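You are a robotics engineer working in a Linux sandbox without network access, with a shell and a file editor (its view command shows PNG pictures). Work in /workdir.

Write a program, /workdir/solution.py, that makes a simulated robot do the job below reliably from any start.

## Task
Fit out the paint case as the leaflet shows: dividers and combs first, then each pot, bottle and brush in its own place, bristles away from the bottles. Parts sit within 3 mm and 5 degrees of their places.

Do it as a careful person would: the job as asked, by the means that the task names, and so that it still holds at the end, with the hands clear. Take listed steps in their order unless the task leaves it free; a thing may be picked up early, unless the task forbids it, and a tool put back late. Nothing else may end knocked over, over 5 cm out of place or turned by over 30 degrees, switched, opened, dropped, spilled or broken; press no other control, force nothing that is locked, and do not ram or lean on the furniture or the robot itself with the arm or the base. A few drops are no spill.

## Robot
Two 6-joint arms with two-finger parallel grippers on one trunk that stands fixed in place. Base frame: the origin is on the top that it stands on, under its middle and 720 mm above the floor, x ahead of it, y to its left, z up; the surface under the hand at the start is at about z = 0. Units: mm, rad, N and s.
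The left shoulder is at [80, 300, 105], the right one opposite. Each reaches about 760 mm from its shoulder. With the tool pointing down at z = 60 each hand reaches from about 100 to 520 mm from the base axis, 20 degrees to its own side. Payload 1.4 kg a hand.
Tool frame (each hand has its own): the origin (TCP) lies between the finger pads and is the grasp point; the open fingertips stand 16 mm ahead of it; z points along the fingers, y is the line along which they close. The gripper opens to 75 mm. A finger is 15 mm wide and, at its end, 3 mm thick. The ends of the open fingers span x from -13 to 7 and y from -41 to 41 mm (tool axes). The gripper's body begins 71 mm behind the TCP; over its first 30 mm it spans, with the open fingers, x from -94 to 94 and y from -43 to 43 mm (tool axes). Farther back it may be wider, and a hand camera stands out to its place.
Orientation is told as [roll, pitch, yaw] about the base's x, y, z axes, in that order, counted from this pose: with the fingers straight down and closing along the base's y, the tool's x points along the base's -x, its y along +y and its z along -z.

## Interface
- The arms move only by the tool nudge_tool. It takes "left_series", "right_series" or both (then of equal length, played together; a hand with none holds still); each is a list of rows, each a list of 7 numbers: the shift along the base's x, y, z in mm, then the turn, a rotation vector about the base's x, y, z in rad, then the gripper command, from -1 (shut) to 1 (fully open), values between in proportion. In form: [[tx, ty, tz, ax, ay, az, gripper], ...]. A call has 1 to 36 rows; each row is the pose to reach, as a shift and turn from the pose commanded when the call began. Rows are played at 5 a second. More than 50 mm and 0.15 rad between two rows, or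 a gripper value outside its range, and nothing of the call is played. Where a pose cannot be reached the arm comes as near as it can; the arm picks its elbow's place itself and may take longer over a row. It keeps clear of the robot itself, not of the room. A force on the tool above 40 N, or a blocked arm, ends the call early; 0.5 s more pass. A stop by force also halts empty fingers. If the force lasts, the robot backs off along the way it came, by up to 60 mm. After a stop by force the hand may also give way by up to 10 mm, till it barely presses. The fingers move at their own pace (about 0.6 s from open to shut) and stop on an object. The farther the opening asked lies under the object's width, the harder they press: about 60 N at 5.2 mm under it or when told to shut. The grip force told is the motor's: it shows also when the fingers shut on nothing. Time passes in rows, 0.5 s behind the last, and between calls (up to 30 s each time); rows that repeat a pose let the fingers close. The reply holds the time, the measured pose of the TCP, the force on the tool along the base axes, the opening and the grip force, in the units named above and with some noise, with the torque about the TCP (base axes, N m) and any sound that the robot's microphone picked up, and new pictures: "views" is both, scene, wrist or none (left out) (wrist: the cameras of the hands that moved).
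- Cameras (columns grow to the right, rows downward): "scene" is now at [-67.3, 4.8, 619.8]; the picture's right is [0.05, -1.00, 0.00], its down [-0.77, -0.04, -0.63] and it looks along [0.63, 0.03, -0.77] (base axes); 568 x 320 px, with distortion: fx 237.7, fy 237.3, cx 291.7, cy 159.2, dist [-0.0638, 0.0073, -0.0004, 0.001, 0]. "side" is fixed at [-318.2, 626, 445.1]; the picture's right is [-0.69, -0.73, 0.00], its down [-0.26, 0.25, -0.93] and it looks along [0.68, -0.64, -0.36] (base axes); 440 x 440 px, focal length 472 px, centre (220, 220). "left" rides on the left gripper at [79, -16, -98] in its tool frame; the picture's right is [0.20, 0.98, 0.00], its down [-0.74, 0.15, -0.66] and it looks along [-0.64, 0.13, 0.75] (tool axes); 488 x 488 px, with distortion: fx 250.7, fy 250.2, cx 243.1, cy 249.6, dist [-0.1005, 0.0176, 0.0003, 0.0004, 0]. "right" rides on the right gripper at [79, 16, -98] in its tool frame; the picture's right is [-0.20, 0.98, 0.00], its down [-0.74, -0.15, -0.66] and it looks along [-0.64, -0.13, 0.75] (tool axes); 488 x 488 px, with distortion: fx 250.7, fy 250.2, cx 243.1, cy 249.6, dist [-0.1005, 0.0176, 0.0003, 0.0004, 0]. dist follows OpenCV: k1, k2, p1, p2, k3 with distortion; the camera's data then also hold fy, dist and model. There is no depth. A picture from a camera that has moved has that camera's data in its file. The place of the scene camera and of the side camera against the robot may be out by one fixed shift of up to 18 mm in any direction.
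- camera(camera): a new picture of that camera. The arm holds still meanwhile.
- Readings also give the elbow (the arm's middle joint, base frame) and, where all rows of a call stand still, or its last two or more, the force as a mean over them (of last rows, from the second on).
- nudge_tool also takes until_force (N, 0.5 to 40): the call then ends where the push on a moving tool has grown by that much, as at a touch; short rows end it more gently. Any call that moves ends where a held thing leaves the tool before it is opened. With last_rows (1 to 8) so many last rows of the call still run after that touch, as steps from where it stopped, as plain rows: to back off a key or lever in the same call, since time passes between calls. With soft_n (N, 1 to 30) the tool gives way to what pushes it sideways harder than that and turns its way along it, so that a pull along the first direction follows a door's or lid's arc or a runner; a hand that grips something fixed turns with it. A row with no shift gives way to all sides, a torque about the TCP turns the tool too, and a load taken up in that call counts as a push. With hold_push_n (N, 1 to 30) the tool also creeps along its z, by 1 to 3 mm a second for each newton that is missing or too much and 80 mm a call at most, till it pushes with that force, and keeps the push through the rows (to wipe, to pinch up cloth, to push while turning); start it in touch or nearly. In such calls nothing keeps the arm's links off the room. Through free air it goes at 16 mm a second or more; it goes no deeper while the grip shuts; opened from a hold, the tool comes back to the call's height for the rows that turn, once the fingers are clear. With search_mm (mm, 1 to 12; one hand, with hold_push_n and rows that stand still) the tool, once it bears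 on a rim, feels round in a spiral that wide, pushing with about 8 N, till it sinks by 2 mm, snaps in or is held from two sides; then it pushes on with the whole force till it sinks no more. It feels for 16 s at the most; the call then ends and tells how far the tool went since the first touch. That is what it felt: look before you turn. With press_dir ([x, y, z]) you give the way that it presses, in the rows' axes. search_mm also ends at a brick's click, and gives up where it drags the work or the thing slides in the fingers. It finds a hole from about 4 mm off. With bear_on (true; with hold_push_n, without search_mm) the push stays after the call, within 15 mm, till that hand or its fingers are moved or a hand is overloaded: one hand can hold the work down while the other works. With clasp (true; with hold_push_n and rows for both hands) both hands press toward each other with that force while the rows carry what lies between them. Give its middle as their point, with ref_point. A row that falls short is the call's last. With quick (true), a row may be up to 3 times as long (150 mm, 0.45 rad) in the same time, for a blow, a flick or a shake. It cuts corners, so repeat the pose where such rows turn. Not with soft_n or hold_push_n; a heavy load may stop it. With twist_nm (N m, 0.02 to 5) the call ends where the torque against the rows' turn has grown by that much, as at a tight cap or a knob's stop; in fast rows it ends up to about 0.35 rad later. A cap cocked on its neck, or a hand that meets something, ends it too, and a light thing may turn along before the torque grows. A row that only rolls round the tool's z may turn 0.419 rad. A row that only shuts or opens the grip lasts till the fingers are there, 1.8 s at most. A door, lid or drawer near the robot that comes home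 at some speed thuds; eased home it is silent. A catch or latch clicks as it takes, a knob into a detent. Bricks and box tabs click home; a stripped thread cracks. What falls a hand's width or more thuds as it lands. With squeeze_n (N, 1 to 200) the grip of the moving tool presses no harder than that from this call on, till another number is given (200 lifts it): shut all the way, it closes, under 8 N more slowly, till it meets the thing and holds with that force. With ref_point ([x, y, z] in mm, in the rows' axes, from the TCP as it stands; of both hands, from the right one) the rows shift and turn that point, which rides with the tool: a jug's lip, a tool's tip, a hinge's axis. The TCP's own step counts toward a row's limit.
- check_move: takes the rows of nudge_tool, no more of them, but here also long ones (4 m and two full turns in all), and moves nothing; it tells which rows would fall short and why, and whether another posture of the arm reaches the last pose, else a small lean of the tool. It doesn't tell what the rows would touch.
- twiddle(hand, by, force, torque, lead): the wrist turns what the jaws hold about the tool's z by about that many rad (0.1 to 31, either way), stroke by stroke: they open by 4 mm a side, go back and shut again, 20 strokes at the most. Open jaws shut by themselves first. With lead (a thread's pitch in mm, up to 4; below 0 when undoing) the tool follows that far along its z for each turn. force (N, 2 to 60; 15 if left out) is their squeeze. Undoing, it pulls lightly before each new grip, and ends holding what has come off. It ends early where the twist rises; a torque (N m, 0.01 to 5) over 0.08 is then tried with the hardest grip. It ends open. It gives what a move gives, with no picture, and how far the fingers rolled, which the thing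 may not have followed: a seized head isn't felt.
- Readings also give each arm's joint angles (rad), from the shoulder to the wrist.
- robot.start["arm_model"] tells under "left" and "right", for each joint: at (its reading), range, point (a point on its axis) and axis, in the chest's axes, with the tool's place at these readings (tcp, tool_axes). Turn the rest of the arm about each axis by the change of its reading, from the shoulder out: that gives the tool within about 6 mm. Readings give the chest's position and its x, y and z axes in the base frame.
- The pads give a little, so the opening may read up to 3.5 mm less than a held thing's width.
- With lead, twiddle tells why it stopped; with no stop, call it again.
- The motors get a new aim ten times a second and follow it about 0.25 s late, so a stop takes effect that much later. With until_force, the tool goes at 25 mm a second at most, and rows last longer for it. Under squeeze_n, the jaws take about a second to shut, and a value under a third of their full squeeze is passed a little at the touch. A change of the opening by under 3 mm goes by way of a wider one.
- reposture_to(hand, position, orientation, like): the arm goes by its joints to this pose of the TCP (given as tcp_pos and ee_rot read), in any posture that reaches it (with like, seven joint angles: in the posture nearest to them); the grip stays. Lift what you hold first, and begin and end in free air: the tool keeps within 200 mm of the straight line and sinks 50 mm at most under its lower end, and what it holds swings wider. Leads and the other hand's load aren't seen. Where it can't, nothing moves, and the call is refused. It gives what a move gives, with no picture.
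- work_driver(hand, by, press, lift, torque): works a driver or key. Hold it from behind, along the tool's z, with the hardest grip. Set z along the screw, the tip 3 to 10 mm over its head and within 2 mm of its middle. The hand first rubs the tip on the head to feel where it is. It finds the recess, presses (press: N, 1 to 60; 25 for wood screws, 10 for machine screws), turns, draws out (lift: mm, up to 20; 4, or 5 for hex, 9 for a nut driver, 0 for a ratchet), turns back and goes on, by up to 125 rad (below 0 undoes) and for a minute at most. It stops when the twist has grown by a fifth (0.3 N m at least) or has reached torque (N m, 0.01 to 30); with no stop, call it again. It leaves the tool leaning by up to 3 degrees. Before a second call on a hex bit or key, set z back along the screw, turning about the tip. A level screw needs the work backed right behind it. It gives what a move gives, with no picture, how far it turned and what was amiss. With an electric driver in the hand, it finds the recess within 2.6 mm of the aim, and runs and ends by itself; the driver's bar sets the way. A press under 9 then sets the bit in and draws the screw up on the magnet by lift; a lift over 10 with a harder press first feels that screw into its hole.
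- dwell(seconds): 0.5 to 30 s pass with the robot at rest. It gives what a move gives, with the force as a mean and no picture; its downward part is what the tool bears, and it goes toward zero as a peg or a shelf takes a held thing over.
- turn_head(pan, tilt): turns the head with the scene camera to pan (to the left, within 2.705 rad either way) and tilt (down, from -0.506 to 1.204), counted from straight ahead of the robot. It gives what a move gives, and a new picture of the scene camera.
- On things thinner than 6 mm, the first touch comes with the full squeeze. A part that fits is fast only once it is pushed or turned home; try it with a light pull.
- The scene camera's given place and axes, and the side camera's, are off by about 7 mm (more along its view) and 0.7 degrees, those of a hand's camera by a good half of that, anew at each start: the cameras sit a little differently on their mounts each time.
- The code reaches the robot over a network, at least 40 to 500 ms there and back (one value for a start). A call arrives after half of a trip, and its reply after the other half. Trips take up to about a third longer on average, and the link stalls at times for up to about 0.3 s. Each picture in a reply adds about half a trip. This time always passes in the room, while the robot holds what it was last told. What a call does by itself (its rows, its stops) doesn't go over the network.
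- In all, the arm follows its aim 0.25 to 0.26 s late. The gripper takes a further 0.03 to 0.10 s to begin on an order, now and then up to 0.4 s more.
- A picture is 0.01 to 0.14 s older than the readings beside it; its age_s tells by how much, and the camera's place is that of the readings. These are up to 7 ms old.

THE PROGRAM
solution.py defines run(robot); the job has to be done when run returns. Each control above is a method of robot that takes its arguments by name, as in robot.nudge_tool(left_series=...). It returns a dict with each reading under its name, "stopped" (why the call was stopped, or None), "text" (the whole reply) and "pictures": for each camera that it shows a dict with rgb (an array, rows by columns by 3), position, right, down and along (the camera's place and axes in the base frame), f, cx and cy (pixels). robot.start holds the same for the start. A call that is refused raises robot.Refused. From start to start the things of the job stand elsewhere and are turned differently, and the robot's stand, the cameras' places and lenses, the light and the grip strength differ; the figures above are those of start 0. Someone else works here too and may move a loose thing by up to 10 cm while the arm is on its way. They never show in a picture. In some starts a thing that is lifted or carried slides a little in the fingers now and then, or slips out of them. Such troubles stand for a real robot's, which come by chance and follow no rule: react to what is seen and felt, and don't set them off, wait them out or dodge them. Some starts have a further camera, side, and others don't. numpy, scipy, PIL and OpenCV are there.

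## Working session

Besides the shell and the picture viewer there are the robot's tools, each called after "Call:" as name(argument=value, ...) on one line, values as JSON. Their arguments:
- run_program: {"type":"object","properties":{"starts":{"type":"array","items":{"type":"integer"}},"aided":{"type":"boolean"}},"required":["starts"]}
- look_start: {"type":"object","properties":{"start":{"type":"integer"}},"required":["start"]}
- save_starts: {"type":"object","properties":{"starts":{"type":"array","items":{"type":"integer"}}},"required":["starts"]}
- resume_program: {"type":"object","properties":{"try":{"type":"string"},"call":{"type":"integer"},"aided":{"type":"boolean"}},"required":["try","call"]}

Start 0 reads:
time: 0.0
left_tcp_pos: [397.0, 295.7, 117.7]
left_ee_rot: [-0.007, 0.016, 0.0]
left_contact_force: [-0.9, 0.9, 0.6]
left_ft_torque: [0.0, 0.0, -0.01]
left_width: 74.9
left_grasp_force: 0.0
left_joint angles: [0.007, 0.443, 0.0, 1.314, 1.401, 1.564, 0.009]
left_elbow: [192.1, 298.2, 344.7]
right_tcp_pos: [398.2, -295.7, 123.0]
right_ee_rot: [0.007, 0.019, 0.0]
right_contact_force: [0.2, 0.1, 0.2]
right_ft_torque: [0.0, -0.03, 0.0]
right_width: 74.9
right_grasp_force: 0.1
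right_joint angles: [0.009, 0.452, 0.0, 1.281, 1.428, 1.564, 0.009]
right_elbow: [194.4, -298.5, 342.2]
chest position: [0.1, -0.0, 105.0]
chest axes: [[1.0, 0.0, 0.0], [0.0, 1.0, 0.0], [0.0, 0.0, 1.0]]
head pan, tilt: [0.052, 0.885]
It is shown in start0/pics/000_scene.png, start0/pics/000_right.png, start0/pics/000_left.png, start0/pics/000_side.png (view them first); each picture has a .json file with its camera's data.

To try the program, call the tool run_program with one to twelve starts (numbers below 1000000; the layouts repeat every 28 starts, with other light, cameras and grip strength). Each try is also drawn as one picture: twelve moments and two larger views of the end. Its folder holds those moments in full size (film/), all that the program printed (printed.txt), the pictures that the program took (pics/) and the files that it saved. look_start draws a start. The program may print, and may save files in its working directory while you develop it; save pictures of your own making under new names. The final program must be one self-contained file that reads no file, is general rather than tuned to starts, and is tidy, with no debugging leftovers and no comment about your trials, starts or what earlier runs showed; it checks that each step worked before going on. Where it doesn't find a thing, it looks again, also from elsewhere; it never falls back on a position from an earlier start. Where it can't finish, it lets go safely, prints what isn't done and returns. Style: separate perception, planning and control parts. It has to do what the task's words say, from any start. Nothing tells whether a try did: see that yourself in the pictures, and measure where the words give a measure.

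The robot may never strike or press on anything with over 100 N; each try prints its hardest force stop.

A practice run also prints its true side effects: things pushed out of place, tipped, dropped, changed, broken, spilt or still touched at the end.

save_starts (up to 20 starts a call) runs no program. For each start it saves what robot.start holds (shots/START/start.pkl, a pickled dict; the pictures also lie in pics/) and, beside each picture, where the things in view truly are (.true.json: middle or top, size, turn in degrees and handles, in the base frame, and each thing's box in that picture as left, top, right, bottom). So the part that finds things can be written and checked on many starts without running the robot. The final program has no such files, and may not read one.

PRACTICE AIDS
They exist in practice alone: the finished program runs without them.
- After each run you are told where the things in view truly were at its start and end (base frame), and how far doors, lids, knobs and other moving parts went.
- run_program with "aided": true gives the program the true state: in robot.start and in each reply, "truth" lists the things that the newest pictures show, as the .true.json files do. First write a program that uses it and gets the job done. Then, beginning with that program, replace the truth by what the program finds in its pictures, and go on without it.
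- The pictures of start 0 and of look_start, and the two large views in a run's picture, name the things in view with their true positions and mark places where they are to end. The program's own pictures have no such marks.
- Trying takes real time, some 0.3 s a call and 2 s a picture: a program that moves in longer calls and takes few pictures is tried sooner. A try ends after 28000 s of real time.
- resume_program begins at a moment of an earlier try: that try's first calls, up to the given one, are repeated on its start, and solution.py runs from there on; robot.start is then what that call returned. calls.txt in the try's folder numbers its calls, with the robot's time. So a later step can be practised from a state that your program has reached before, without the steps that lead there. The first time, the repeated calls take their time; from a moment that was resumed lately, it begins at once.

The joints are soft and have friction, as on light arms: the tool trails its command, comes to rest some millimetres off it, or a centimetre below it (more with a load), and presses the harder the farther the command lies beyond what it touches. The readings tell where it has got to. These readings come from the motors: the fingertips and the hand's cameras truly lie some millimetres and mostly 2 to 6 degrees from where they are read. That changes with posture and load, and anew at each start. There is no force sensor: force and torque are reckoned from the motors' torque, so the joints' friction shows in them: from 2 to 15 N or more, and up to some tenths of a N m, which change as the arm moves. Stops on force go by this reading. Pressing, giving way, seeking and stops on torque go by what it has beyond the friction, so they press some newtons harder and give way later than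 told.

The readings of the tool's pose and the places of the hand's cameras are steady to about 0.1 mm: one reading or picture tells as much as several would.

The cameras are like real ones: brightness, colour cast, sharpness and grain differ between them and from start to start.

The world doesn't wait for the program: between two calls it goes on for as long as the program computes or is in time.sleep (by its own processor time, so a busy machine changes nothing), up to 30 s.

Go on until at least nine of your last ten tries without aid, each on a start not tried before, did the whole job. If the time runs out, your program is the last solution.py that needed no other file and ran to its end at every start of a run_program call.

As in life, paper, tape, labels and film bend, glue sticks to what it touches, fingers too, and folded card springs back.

```bash
cd /workdir; ls -laR . | head -60; cat start0/pics/*.json | head -200; nproc; free -g; python3 -V; pip list 2>/dev/null
```

```text
.:
total 16
drwxr-xr-x  4 agent agent 4096 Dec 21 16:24 .
drwxr-xr-x 22 root  root  4096 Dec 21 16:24 ..
drwxr-xr-x  2 agent agent 4096 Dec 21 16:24 pics
drwxr-xr-x  3 agent agent 4096 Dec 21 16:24 start0

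./pics:
total 8
drwxr-xr-x 2 agent agent 4096 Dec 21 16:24 .
drwxr-xr-x 4 agent agent 4096 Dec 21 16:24 ..

./start0:
total 12
drwxr-xr-x 3 agent agent 4096 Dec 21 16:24 .
drwxr-xr-x 4 agent agent 4096 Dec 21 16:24 ..
drwxr-xr-x 2 agent agent 4096 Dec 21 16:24 pics

./start0/pics:
total 1188
drwxr-xr-x 2 agent agent   4096 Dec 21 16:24 .
drwxr-xr-x 3 agent agent   4096 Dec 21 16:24 ..
-rw-r--r-- 1 agent agent    273 Jan  1  1970 000_left.json
-rw-r--r-- 1 agent agent 316597 Jan  1  1970 000_left.png
-rw-r--r-- 1 agent agent    274 Jan  1  1970 000_right.json
-rw-r--r-- 1 agent agent 288545 Jan  1  1970 000_right.png
-rw-r--r-- 1 agent agent    270 Jan  1  1970 000_scene.json
-rw-r--r-- 1 agent agent 260589 Jan  1  1970 000_scene.png
-rw-r--r-- 1 agent agent    195 Jan  1  1970 000_side.json
-rw-r--r-- 1 agent agent 315635 Jan  1  1970 000_side.png
{"position": [320.1, 280.3, 216.8], "right": [-0.2025, 0.9792, -0.0051], "down": [0.7489, 0.1582, 0.6435], "along": [0.631, 0.1265, -0.7654], "f": 250.7, "cx": 243.1, "cy": 249.6, "fy": 250.2, "dist": [-0.1005, 0.0176, 0.0003, 0.0004, 0], "model": "radial", "age_s": 0.101}{"position": [320.8, -280.9, 222.5], "right": [0.2049, 0.9788, 0.0025], "down": [0.7499, -0.1586, 0.6423], "along": [0.629, -0.1298, -0.7664], "f": 250.7, "cx": 243.1, "cy": 249.6, "fy": 250.2, "dist": [-0.1005, 0.0176, 0.0003, 0.0004, 0], "model": "radial", "age_s": 0.116}{"position": [-67.3, 4.8, 619.8], "right": [0.0519, -0.9987, 0.0], "down": [-0.7732, -0.0402, -0.6329], "along": [0.632, 0.0328, -0.7742], "f": 237.7, "cx": 291.7, "cy": 159.2, "fy": 237.3, "dist": [-0.0638, 0.0073, -0.0004, 0.001, 0], "model": "radial", "age_s": 0.102}{"position": [-318.2, 626.0, 445.1], "right": [-0.6881, -0.7256, 0.0], "down": [-0.2596, 0.2462, -0.9338], "along": [0.6776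, -0.6426, -0.3578], "f": 471.9, "cx": 220.0, "cy": 220.0, "age_s": 0.1}2
               total        used        free      shared  buff/cache   available
Mem:               3           0           3           0           0           3
Swap:              0           0           0
Python 3.13.15
```

View /workdir/start0/pics/000_scene.png

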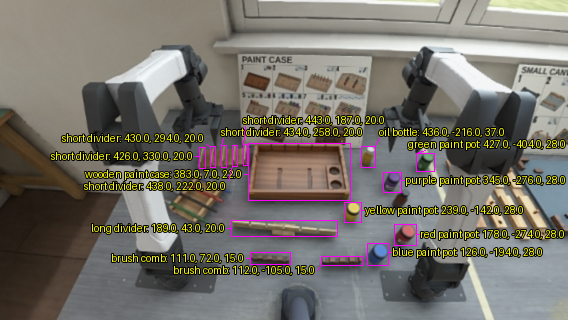

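View /workdir/start0/pics/000_right.png

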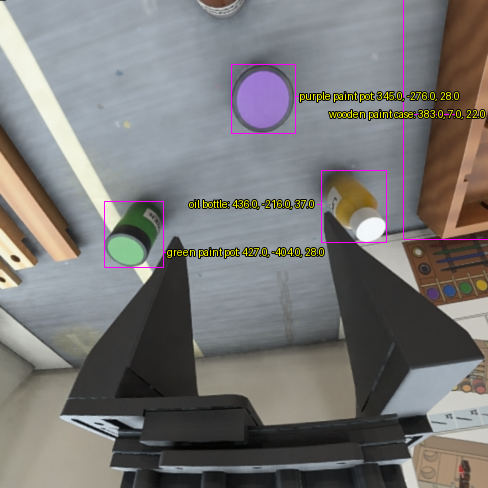

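View /workdir/start0/pics/000_left.png

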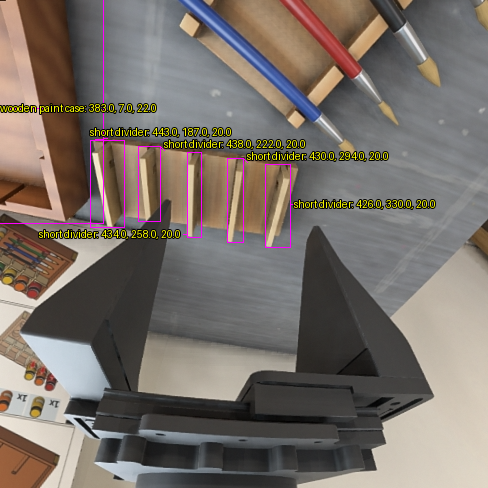

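View /workdir/start0/pics/000_side.png

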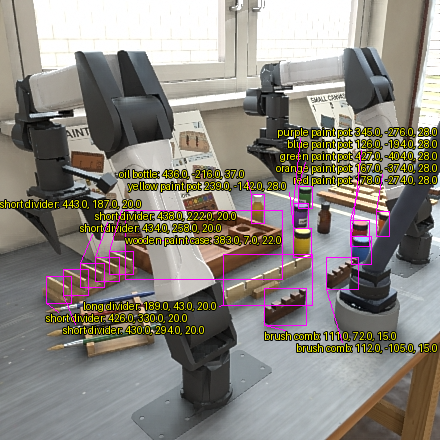

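Call:
save_starts(starts=[0,1,2,3,4,5,6,7,8,9,10,11,12,13,14,15,16,17,18,19])

```text
shots/0: start.pkl, pics/000_scene.true.json, pics/000_right.true.json, pics/000_left.true.json, pics/000_side.true.json
shots/1: start.pkl, pics/000_scene.true.json, pics/000_right.true.json, pics/000_left.true.json, pics/000_side.true.json
shots/2: start.pkl, pics/000_scene.true.json, pics/000_right.true.json, pics/000_left.true.json, pics/000_side.true.json
shots/3: start.pkl, pics/000_scene.true.json, pics/000_right.true.json, pics/000_left.true.json, pics/000_side.true.json
shots/4: start.pkl, pics/000_scene.true.json, pics/000_right.true.json, pics/000_left.true.json, pics/000_side.true.json
shots/5: start.pkl, pics/000_scene.true.json, pics/000_right.true.json, pics/000_left.true.json, pics/000_side.true.json
shots/6: start.pkl, pics/000_scene.true.json, pics/000_right.true.json, pics/000_left.true.json, pics/000_side.true.json
shots/7: start.pkl, pics/000_scene.true.json, pics/000_right.true.json, pics/000_left.true.json, pics/000_side.true.json
shots/8: start.pkl, pics/000_scene.true.json, pics/000_right.true.json, pics/000_left.true.json, pics/000_side.true.json
shots/9: start.pkl, pics/000_scene.true.json, pics/000_right.true.json, pics/000_left.true.json, pics/000_side.true.json
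shots/10: start.pkl, pics/000_scene.true.json, pics/000_right.true.json, pics/000_left.true.json, pics/000_side.true.json
shots/11: start.pkl, pics/000_scene.true.json, pics/000_right.true.json, pics/000_left.true.json, pics/000_side.true.json
shots/12: start.pkl, pics/000_scene.true.json, pics/000_right.true.json, pics/000_left.true.json, pics/000_side.true.json
shots/13: start.pkl, pics/000_scene.true.json, pics/000_right.true.json, pics/000_left.true.json, pics/000_side.true.json
shots/14: start.pkl, pics/000_scene.true.json, pics/000_right.true.json, pics/000_left.true.json, pics/000_side.true.json
shots/15: start.pkl, pics/000_scene.true.json, pics/000_right.true.json, pics/000_left.true.json, pics/000_side.true.json
shots/16: start.pkl, pics/000_scene.true.json, pics/000_right.true.json, pics/000_left.true.json, pics/000_side.true.json
shots/17: start.pkl, pics/000_scene.true.json, pics/000_right.true.json, pics/000_left.true.json, pics/000_side.true.json
shots/18: start.pkl, pics/000_scene.true.json, pics/000_right.true.json, pics/000_left.true.json, pics/000_side.true.json
shots/19: start.pkl, pics/000_scene.true.json, pics/000_right.true.json, pics/000_left.true.json, pics/000_side.true.json
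```

Call:
look_start(start=1)

```text
time: 0.0
left_tcp_pos: [395.9, 295.8, 115.1]
left_ee_rot: [-0.005, 0.021, 0.0]
left_contact_force: [0.0, 0.7, -0.3]
left_ft_torque: [-0.01, 0.0, 0.0]
left_width: 75.4
left_grasp_force: 0.1
left_joint angles: [0.009, 0.442, 0.0, 1.328, 1.393, 1.566, 0.009]
left_elbow: [190.8, 298.5, 345.6]
right_tcp_pos: [396.8, -296.3, 120.7]
right_ee_rot: [0.007, 0.029, -0.003]
right_contact_force: [0.0, 0.7, -0.3]
right_ft_torque: [-0.03, 0.02, 0.03]
right_width: 74.9
right_grasp_force: 0.0
right_joint angles: [0.007, 0.456, 0.0, 1.286, 1.429, 1.564, 0.01]
right_elbow: [196.4, -301.5, 340.7]
chest position: [-0.1, -0.0, 105.0]
chest axes: [[1.0, 0.0, 0.0], [0.0, 1.0, 0.0], [0.0, 0.0, 1.0]]
head pan, tilt: [0.593, 1.021]
pictures: runs/002_start1/pics/000_scene.png, runs/002_start1/pics/000_right.png, runs/002_start1/pics/000_left.png, runs/002_start1/pics/000_side.png
```

```bash
cd /workdir; ls -R shots/0; for c in scene left right side; do echo $c; cat shots/0/pics/000_$c.true.json; echo; done; python3 - <<'E'
import pickle
s=pickle.load(open('shots/0/start.pkl','rb'))
for k,v in s.items():
    if k=='pictures':
        for c,p in v.items(): print(c,{a:(b if a!='rgb' else b.shape) for a,b in p.items()})
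    else: print(k,repr(v))
E
python3 -c "
import numpy,scipy,cv2,PIL;print(numpy.__version__,scipy.__version__,cv2.__version__,PIL.__version__)"; python3 -c "import matplotlib"; python3 -c "import sklearn"; python3 -c "import torch"; python3 -c "import numba"; which gcc
```

```text
shots/0:
pics
start.pkl

shots/0/pics:
000_left.json
000_left.png
000_left.true.json
000_right.json
000_right.png
000_right.true.json
000_scene.json
000_scene.png
000_scene.true.json
000_side.json
000_side.png
000_side.true.json
scene
{"time_s": 0.0, "things": [{"name": "wooden paint case", "centre": [383.0, 7.0, 22.0], "size": [290.0, 190.0, 44.0], "yaw": -88.0, "tilt": 0, "foot_top_z": [0.0, 44.0], "box": [248, 143, 350, 200]}, {"name": "long divider", "centre": [189.0, 43.0, 20.0], "size": [278.0, 5.0, 30.0], "yaw": -93.0, "tilt": 0, "foot_top_z": [5.0, 35.0], "box": [231, 220, 337, 236]}, {"name": "short divider", "centre": [426.0, 330.0, 20.0], "size": [5.0, 67.0, 30.0], "yaw": -84.0, "tilt": 0, "foot_top_z": [5.0, 35.0], "box": [199, 147, 205, 168]}, {"name": "short divider", "centre": [430.0, 294.0, 20.0], "size": [5.0, 67.0, 30.0], "yaw": -84.0, "tilt": 0, "foot_top_z": [5.0, 35.0], "box": [210, 146, 215, 167]}, {"name": "short divider", "centre": [434.0, 258.0, 20.0], "size": [5.0, 67.0, 30.0], "yaw": -84.0, "tilt": 0, "foot_top_z": [5.0, 35.0], "box": [221, 145, 226, 167]}, {"name": "short divider", "centre": [438.0, 222.0, 20.0], "size": [5.0, 67.0, 30.0], "yaw": -84.0, "tilt": 0, "foot_top_z": [5.0, 35.0], "box": [232, 145, 237, 166]}, {"name": "short divider", "centre": [443.0, 187.0, 20.0], "size": [5.0, 67.0, 30.0], "yaw": -84.0, "tilt": 0, "foot_top_z": [5.0, 35.0], "box": [243, 144, 247, 165]}, {"name": "brush comb", "centre": [111.0, 72.0, 15.0], "size": [12.0, 96.0, 30.0],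 "yaw": -2.0, "tilt": 0, "foot_top_z": [0.0, 30.0], "box": [250, 252, 290, 264]}, {"name": "brush comb", "centre": [112.0, -105.0, 15.0], "size": [12.0, 96.0, 30.0], "yaw": 3.0, "tilt": 0, "foot_top_z": [0.0, 30.0], "box": [321, 256, 362, 265]}, {"name": "red paint pot", "centre": [178.0, -274.0, 28.0], "size": [36.0, 36.0, 56.0], "yaw": -89.0, "tilt": 0, "foot_top_z": [0.0, 56.0], "box": [394, 224, 416, 245]}, {"name": "orange paint pot", "centre": [167.0, -374.0, 28.0], "size": [36.0, 36.0, 56.0], "yaw": 99.0, "tilt": 0, "foot_top_z": [0.0, 56.0]}, {"name": "yellow paint pot", "centre": [239.0, -142.0, 28.0], "size": [36.0, 36.0, 56.0], "yaw": 76.0, "tilt": 0, "foot_top_z": [0.0, 56.0], "box": [344, 202, 361, 222]}, {"name": "green paint pot", "centre": [427.0, -404.0, 28.0], "size": [36.0, 36.0, 56.0], "yaw": 171.0, "tilt": 0, "foot_top_z": [0.0, 56.0], "box": [416, 153, 434, 171]}, {"name": "blue paint pot", "centre": [126.0, -194.0, 28.0], "size": [36.0, 36.0, 56.0], "yaw": 4.0, "tilt": 0, "foot_top_z": [0.0, 56.0], "box": [367, 243, 388, 265]}, {"name": "purple paint pot", "centre": [345.0, -276.0, 28.0], "size": [36.0, 36.0, 56.0], "yaw": -94.0, "tilt": 0, "foot_top_z": [0.0, 56.0], "box": [383, 172, 401, 192]}, {"name": "oil bottle", "centre": [436.0, -216.0, 37.0], "size": [32.0, 32.0, 74.0], "yaw": 24.0, "tilt": 0, "foot_top_z": [0.0, 74.0], "box": [361, 146, 375, 167]}]}
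left
{"time_s": 0.0, "things": [{"name": "wooden paint case", "centre": [383.0, 7.0, 22.0], "size": [290.0, 190.0, 44.0], "yaw": -88.0, "tilt": 0, "foot_top_z": [0.0, 44.0], "box": [-18, -6, 103, 223]}, {"name": "long divider", "centre": [189.0, 43.0, 20.0], "size": [278.0, 5.0, 30.0], "yaw": -93.0, "tilt": 0, "foot_top_z": [5.0, 35.0]}, {"name": "short divider", "centre": [426.0, 330.0, 20.0], "size": [5.0, 67.0, 30.0], "yaw": -84.0, "tilt": 0, "foot_top_z": [5.0, 35.0], "box": [265, 164, 290, 247]}, {"name": "short divider", "centre": [430.0, 294.0, 20.0], "size": [5.0, 67.0, 30.0], "yaw": -84.0, "tilt": 0, "foot_top_z": [5.0, 35.0], "box": [227, 158, 243, 242]}, {"name": "short divider", "centre": [434.0, 258.0, 20.0], "size": [5.0, 67.0, 30.0], "yaw": -84.0, "tilt": 0, "foot_top_z": [5.0, 35.0], "box": [187, 152, 201, 237]}, {"name": "short divider", "centre": [438.0, 222.0, 20.0], "size": [5.0, 67.0, 30.0], "yaw": -84.0, "tilt": 0, "foot_top_z": [5.0, 35.0], "box": [138, 146, 160, 221]}, {"name": "short divider", "centre": [443.0, 187.0, 20.0], "size": [5.0, 67.0, 30.0], "yaw": -84.0, "tilt": 0, "foot_top_z": [5.0, 35.0], "box": [90, 140, 124, 227]}, {"name": "brush comb", "centre": [111.0, 72.0, 15.0], "size": [12.0, 96.0, 30.0], "yaw": -2.0, "tilt": 0, "foot_top_z": [0.0, 30.0]}, {"name": "brush comb", "centre": [112.0, -105.0, 15.0], "size": [12.0, 96.0, 30.0], "yaw": 3.0, "tilt": 0, "foot_top_z": [0.0, 30.0]}, {"name": "red paint pot", "centre": [178.0, -274.0, 28.0], "size": [36.0, 36.0, 56.0], "yaw": -89.0, "tilt": 0, "foot_top_z": [0.0, 56.0]}, {"name": "orange paint pot", "centre": [167.0, -374.0, 28.0], "size": [36.0, 36.0, 56.0], "yaw": 99.0, "tilt": 0, "foot_top_z": [0.0, 56.0]}, {"name": "yellow paint pot", "centre": [239.0, -142.0, 28.0], "size": [36.0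, 36.0, 56.0], "yaw": 76.0, "tilt": 0, "foot_top_z": [0.0, 56.0]}, {"name": "green paint pot", "centre": [427.0, -404.0, 28.0], "size": [36.0, 36.0, 56.0], "yaw": 171.0, "tilt": 0, "foot_top_z": [0.0, 56.0]}, {"name": "blue paint pot", "centre": [126.0, -194.0, 28.0], "size": [36.0, 36.0, 56.0], "yaw": 4.0, "tilt": 0, "foot_top_z": [0.0, 56.0]}, {"name": "purple paint pot", "centre": [345.0, -276.0, 28.0], "size": [36.0, 36.0, 56.0], "yaw": -94.0, "tilt": 0, "foot_top_z": [0.0, 56.0]}, {"name": "oil bottle", "centre": [436.0, -216.0, 37.0], "size": [32.0, 32.0, 74.0], "yaw": 24.0, "tilt": 0, "foot_top_z": [0.0, 74.0]}]}
right
{"time_s": 0.0, "things": [{"name": "wooden paint case", "centre": [383.0, 7.0, 22.0], "size": [290.0, 190.0, 44.0], "yaw": -88.0, "tilt": 0, "foot_top_z": [0.0, 44.0], "box": [403, -5, 505, 239]}, {"name": "long divider", "centre": [189.0, 43.0, 20.0], "size": [278.0, 5.0, 30.0], "yaw": -93.0, "tilt": 0, "foot_top_z": [5.0, 35.0]}, {"name": "short divider", "centre": [426.0, 330.0, 20.0], "size": [5.0, 67.0, 30.0], "yaw": -84.0, "tilt": 0, "foot_top_z": [5.0, 35.0]}, {"name": "short divider", "centre": [430.0, 294.0, 20.0], "size": [5.0, 67.0, 30.0], "yaw": -84.0, "tilt": 0, "foot_top_z": [5.0, 35.0]}, {"name": "short divider", "centre": [434.0, 258.0, 20.0], "size": [5.0, 67.0, 30.0], "yaw": -84.0, "tilt": 0, "foot_top_z": [5.0, 35.0]}, {"name": "short divider", "centre": [438.0, 222.0, 20.0], "size": [5.0, 67.0, 30.0], "yaw": -84.0, "tilt": 0, "foot_top_z": [5.0, 35.0]}, {"name": "short divider", "centre": [443.0, 187.0, 20.0], "size": [5.0, 67.0, 30.0], "yaw": -84.0, "tilt": 0, "foot_top_z": [5.0, 35.0]}, {"name": "brush comb", "centre": [111.0, 72.0, 15.0], "size": [12.0, 96.0, 30.0], "yaw": -2.0, "tilt": 0, "foot_top_z": [0.0, 30.0]}, {"name":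 "brush comb", "centre": [112.0, -105.0, 15.0], "size": [12.0, 96.0, 30.0], "yaw": 3.0, "tilt": 0, "foot_top_z": [0.0, 30.0]}, {"name": "red paint pot", "centre": [178.0, -274.0, 28.0], "size": [36.0, 36.0, 56.0], "yaw": -89.0, "tilt": 0, "foot_top_z": [0.0, 56.0]}, {"name": "orange paint pot", "centre": [167.0, -374.0, 28.0], "size": [36.0, 36.0, 56.0], "yaw": 99.0, "tilt": 0, "foot_top_z": [0.0, 56.0]}, {"name": "yellow paint pot", "centre": [239.0, -142.0, 28.0], "size": [36.0, 36.0, 56.0], "yaw": 76.0, "tilt": 0, "foot_top_z": [0.0, 56.0]}, {"name": "green paint pot", "centre": [427.0, -404.0, 28.0], "size": [36.0, 36.0, 56.0], "yaw": 171.0, "tilt": 0, "foot_top_z": [0.0, 56.0], "box": [104, 201, 163, 267]}, {"name": "blue paint pot", "centre": [126.0, -194.0, 28.0], "size": [36.0, 36.0, 56.0], "yaw": 4.0, "tilt": 0, "foot_top_z": [0.0, 56.0]}, {"name": "purple paint pot", "centre": [345.0, -276.0, 28.0], "size": [36.0, 36.0, 56.0], "yaw": -94.0, "tilt": 0, "foot_top_z": [0.0, 56.0], "box": [231, 64, 295, 133]}, {"name": "oil bottle", "centre": [436.0, -216.0, 37.0], "size": [32.0, 32.0, 74.0], "yaw": 24.0, "tilt": 0, "foot_top_z": [0.0, 74.0], "box": [321, 170, 386, 242]}]}
side
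{"time_s": 0.0, "things": [{"name": "wooden paint case", "centre": [383.0, 7.0, 22.0], "size": [290.0, 190.0, 44.0], "yaw": -88.0, "tilt": 0, "foot_top_z": [0.0, 44.0], "box": [125, 210, 282, 279]}, {"name": "long divider", "centre": [189.0, 43.0, 20.0], "size": [278.0, 5.0, 30.0], "yaw": -93.0, "tilt": 0, "foot_top_z": [5.0, 35.0], "box": [223, 254, 312, 305]}, {"name": "short divider", "centre": [426.0, 330.0, 20.0], "size": [5.0, 67.0, 30.0], "yaw": -84.0, "tilt": 0, "foot_top_z": [5.0, 35.0], "box": [46, 276, 71, 303]}, {"name": "short divider", "centre": [430.0, 294.0, 20.0], "size": [5.0, 67.0, 30.0], "yaw": -84.0, "tilt": 0, "foot_top_z": [5.0, 35.0], "box": [63, 269, 88, 295]}, {"name": "short divider", "centre": [434.0, 258.0, 20.0], "size": [5.0, 67.0, 30.0], "yaw": -84.0, "tilt": 0, "foot_top_z": [5.0, 35.0], "box": [80, 263, 104, 287]}, {"name": "short divider", "centre": [438.0, 222.0, 20.0], "size": [5.0, 67.0, 30.0], "yaw": -84.0, "tilt": 0, "foot_top_z": [5.0, 35.0], "box": [95, 257, 119, 281]}, {"name": "short divider", "centre": [443.0, 187.0, 20.0], "size": [5.0, 67.0, 30.0], "yaw": -84.0, "tilt": 0, "foot_top_z": [5.0, 35.0], "box": [109, 251, 133, 274]}, {"name": "brush comb", "centre": [111.0, 72.0, 15.0], "size": [12.0, 96.0, 30.0], "yaw": -2.0, "tilt": 0, "foot_top_z": [0.0, 30.0], "box": [264, 288, 306, 325]}, {"name": "brush comb", "centre": [112.0, -105.0, 15.0], "size": [12.0, 96.0, 30.0], "yaw": 3.0, "tilt": 0, "foot_top_z": [0.0, 30.0], "box": [326, 257, 358, 289]}, {"name": "red paint pot", "centre": [178.0, -274.0, 28.0], "size": [36.0, 36.0, 56.0], "yaw": -89.0, "tilt": 0, "foot_top_z": [0.0, 56.0], "box": [350, 220, 369, 246]}, {"name": "orange paint pot", "centre": [167.0, -374.0, 28.0], "size": [36.0, 36.0, 56.0], "yaw": 99.0, "tilt":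 0, "foot_top_z": [0.0, 56.0], "box": [376, 211, 389, 236]}, {"name": "yellow paint pot", "centre": [239.0, -142.0, 28.0], "size": [36.0, 36.0, 56.0], "yaw": 76.0, "tilt": 0, "foot_top_z": [0.0, 56.0], "box": [293, 228, 311, 257]}, {"name": "green paint pot", "centre": [427.0, -404.0, 28.0], "size": [36.0, 36.0, 56.0], "yaw": 171.0, "tilt": 0, "foot_top_z": [0.0, 56.0], "box": [298, 186, 312, 208]}, {"name": "blue paint pot", "centre": [126.0, -194.0, 28.0], "size": [36.0, 36.0, 56.0], "yaw": 4.0, "tilt": 0, "foot_top_z": [0.0, 56.0], "box": [351, 236, 371, 264]}, {"name": "purple paint pot", "centre": [345.0, -276.0, 28.0], "size": [36.0, 36.0, 56.0], "yaw": -94.0, "tilt": 0, "foot_top_z": [0.0, 56.0], "box": [293, 203, 308, 228]}, {"name": "oil bottle", "centre": [436.0, -216.0, 37.0], "size": [32.0, 32.0, 74.0], "yaw": 24.0, "tilt": 0, "foot_top_z": [0.0, 74.0], "box": [251, 194, 264, 223]}]}
stopped None
text 'time: 0.0\nleft_tcp_pos: [397.0, 295.7, 117.7]\nleft_ee_rot: [-0.007, 0.016, 0.0]\nleft_contact_force: [-0.9, 0.9, 0.6]\nleft_ft_torque: [0.0, 0.0, -0.01]\nleft_width: 74.9\nleft_grasp_force: 0.0\nleft_joint angles: [0.007, 0.443, 0.0, 1.314, 1.401, 1.564, 0.009]\nleft_elbow: [192.1, 298.2, 344.7]\nright_tcp_pos: [398.2, -295.7, 123.0]\nright_ee_rot: [0.007, 0.019, 0.0]\nright_contact_force: [0.2, 0.1, 0.2]\nright_ft_torque: [0.0, -0.03, 0.0]\nright_width: 74.9\nright_grasp_force: 0.1\nright_joint angles: [0.009, 0.452, 0.0, 1.281, 1.428, 1.564, 0.009]\nright_elbow: [194.4, -298.5, 342.2]\nchest position: [0.1, -0.0, 105.0]\nchest axes: [[1.0, 0.0, 0.0], [0.0, 1.0, 0.0], [0.0, 0.0, 1.0]]\nhead pan, tilt: [0.052, 0.885]'
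time 0.0
left_tcp_pos [397.0, 295.7, 117.7]
left_ee_rot [-0.007, 0.016, 0.0]
left_contact_force [-0.9, 0.9, 0.6]
left_ft_torque [0.0, 0.0, -0.01]
left_width 74.9
left_grasp_force 0.0
left_joint angles [0.007, 0.443, 0.0, 1.314, 1.401, 1.564, 0.009]
left_elbow [192.1, 298.2, 344.7]
right_tcp_pos [398.2, -295.7, 123.0]
right_ee_rot [0.007, 0.019, 0.0]
right_contact_force [0.2, 0.1, 0.2]
right_ft_torque [0.0, -0.03, 0.0]
right_width 74.9
right_grasp_force 0.1
right_joint angles [0.009, 0.452, 0.0, 1.281, 1.428, 1.564, 0.009]
right_elbow [194.4, -298.5, 342.2]
chest position [0.1, -0.0, 105.0]
chest axes [[1.0, 0.0, 0.0], [0.0, 1.0, 0.0], [0.0, 0.0, 1.0]]
head pan, tilt [0.052, 0.885]
scene {'position': array([-67.3,   4.8, 619.8]), 'right': array([ 0.0519, -0.9987,  0.    ]), 'down': array([-0.7732, -0.0402, -0.6329]), 'along': array([ 0.632 ,  0.0328, -0.7742]), 'f': 237.7, 'cx': 291.7, 'cy': 159.2, 'fy': 237.3, 'dist': array([-0.0638,  0.0073, -0.0004,  0.001 ,  0.    ]), 'model': 'radial', 'age_s': 0.102, 'rgb': (320, 568, 3)}
right {'position': array([ 320.8, -280.9,  222.5]), 'right': array([0.2049, 0.9788, 0.0025]), 'down': array([ 0.7499, -0.1586,  0.6423]), 'along': array([ 0.629 , -0.1298, -0.7664]), 'f': 250.7, 'cx': 243.1, 'cy': 249.6, 'fy': 250.2, 'dist': array([-0.1005,  0.0176,  0.0003,  0.0004,  0.    ]), 'model': 'radial', 'age_s': 0.116, 'rgb': (488, 488, 3)}
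left {'position': array([320.1, 280.3, 216.8]), 'right': array([-0.2025,  0.9792, -0.0051]), 'down': array([0.7489, 0.1582, 0.6435]), 'along': array([ 0.631 ,  0.1265, -0.7654]), 'f': 250.7, 'cx': 243.1, 'cy': 249.6, 'fy': 250.2, 'dist': array([-0.1005,  0.0176,  0.0003,  0.0004,  0.    ]), 'model': 'radial', 'age_s': 0.101, 'rgb': (488, 488, 3)}
side {'position': array([-318.2,  626. ,  445.1]), 'right': array([-0.6881, -0.7256,  0.    ]), 'down': array([-0.2596,  0.2462, -0.9338]), 'along': array([ 0.6776, -0.6426, -0.3578]), 'f': 471.9, 'cx': 220.0, 'cy': 220.0, 'age_s': 0.1, 'rgb': (440, 440, 3)}
arm_model {'left': {'at': [0.00768, 0.44244, 0.0, 1.31406, 1.40132, 1.56294, 0.00838], 'range': [[-2.58309, 3.01942], [-1.53589, 2.05949], [0.0, 0.0], [0.03491, 3.05433], [-1.53589, 1.53589], [0.03491, 3.10669], [-2.05949, 2.05949]], 'point': [[60.0, 300.0, -40.9], [80.0, 299.8, 0.0], [80.0, 299.8, 0.0], [193.0, 299.0, 238.6], [444.9, 297.0, 252.3], [483.2, 296.7, 177.7], [443.1, 296.8, 143.0]], 'axis': [[0.0, 0.0, -1.0], [0.0077, 1.0, 0.0], [0.0, 0.0, 0.0], [0.0077, 1.0, 0.0], [0.0077, 1.0, 0.0], [0.9998, -0.0077, -0.0164], [0.0164, 0.0077, 0.9998]], 'slides': [False, False, False, False, False, False, False], 'tcp': [397.0, 295.7, 12.8], 'tool_axes': [[-0.9999, -0.0007, 0.0164], [-0.0008, 1.0, -0.0077], [-0.0164, -0.0077, -0.9998]]}, 'right': {'at': [0.00838, 0.45152, 0.0, 1.28107, 1.42733, 1.56399, 0.00908], 'range': [[-2.58309, 3.01942], [-1.53589, 2.05949], [0.0, 0.0], [0.03491, 3.05433], [-1.53589, 1.53589], [0.03491, 3.10669], [-2.05949, 2.05949]], 'point': [[60.0, -300.0, -40.9], [80.0, -299.8, 0.0], [80.0, -299.8, 0.0], [195.2, -298.9, 237.6], [446.6, -296.8, 257.3], [484.8, -296.5, 182.6], [444.6, -296.6, 148.0]], 'axis': [[0.0, 0.0, 1.0], [-0.0083, 1.0, 0.0], [0.0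, 0.0, 0.0], [-0.0083, 1.0, 0.0], [-0.0083, 1.0, 0.0], [-0.9998, -0.0083, 0.0184], [-0.0184, 0.0067, -0.9998]], 'slides': [False, False, False, False, False, False, False], 'tcp': [398.2, -295.6, 17.9], 'tool_axes': [[-0.9998, 0.0008, 0.0185], [0.0009, 1.0, 0.0067], [-0.0184, 0.0067, -0.9998]]}}
2.3.5 1.16.1 4.12.0 12.3.0Traceback (most recent call last):
  File "<string>", line 1, in <module>
    import matplotlib
ModuleNotFoundError: No module named 'matplotlib'
Traceback (most recent call last):
  File "<string>", line 1, in <module>
    import sklearn
ModuleNotFoundError: No module named 'sklearn'
Traceback (most recent call last):
  File "<string>", line 1, in <module>
    import torch
ModuleNotFoundError: No module named 'torch'
Traceback (most recent call last):
  File "<string>", line 1, in <module>
    import numba
ModuleNotFoundError: No module named 'numba'
which: no gcc in (/usr/local/sbin:/usr/local/bin:/usr/sbin:/usr/bin:/sbin:/bin)
```

View /workdir/runs/002_start1/pics/000_scene.png

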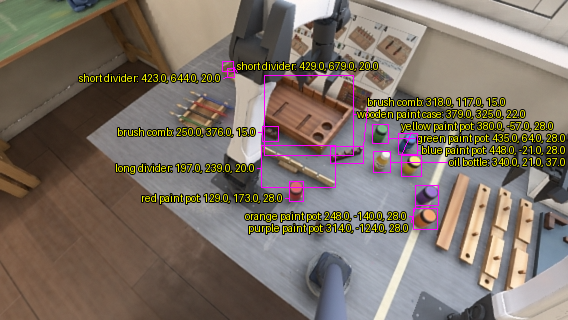

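Call:
save_starts(starts=[20,21,22,23,24,25,26,27,28,29,30,31])

```text
shots/20: start.pkl, pics/000_scene.true.json, pics/000_right.true.json, pics/000_left.true.json, pics/000_side.true.json
shots/21: start.pkl, pics/000_scene.true.json, pics/000_right.true.json, pics/000_left.true.json, pics/000_side.true.json
shots/22: start.pkl, pics/000_scene.true.json, pics/000_right.true.json, pics/000_left.true.json, pics/000_side.true.json
shots/23: start.pkl, pics/000_scene.true.json, pics/000_right.true.json, pics/000_left.true.json, pics/000_side.true.json
shots/24: start.pkl, pics/000_scene.true.json, pics/000_right.true.json, pics/000_left.true.json, pics/000_side.true.json
shots/25: start.pkl, pics/000_scene.true.json, pics/000_right.true.json, pics/000_left.true.json, pics/000_side.true.json
shots/26: start.pkl, pics/000_scene.true.json, pics/000_right.true.json, pics/000_left.true.json, pics/000_side.true.json
shots/27: start.pkl, pics/000_scene.true.json, pics/000_right.true.json, pics/000_left.true.json, pics/000_side.true.json
shots/28: start.pkl, pics/000_scene.true.json, pics/000_right.true.json, pics/000_left.true.json, pics/000_side.true.json
shots/29: start.pkl, pics/000_scene.true.json, pics/000_right.true.json, pics/000_left.true.json, pics/000_side.true.json
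shots/30: start.pkl, pics/000_scene.true.json, pics/000_right.true.json, pics/000_left.true.json, pics/000_side.true.json
shots/31: start.pkl, pics/000_scene.true.json, pics/000_right.true.json, pics/000_left.true.json, pics/000_side.true.json
```

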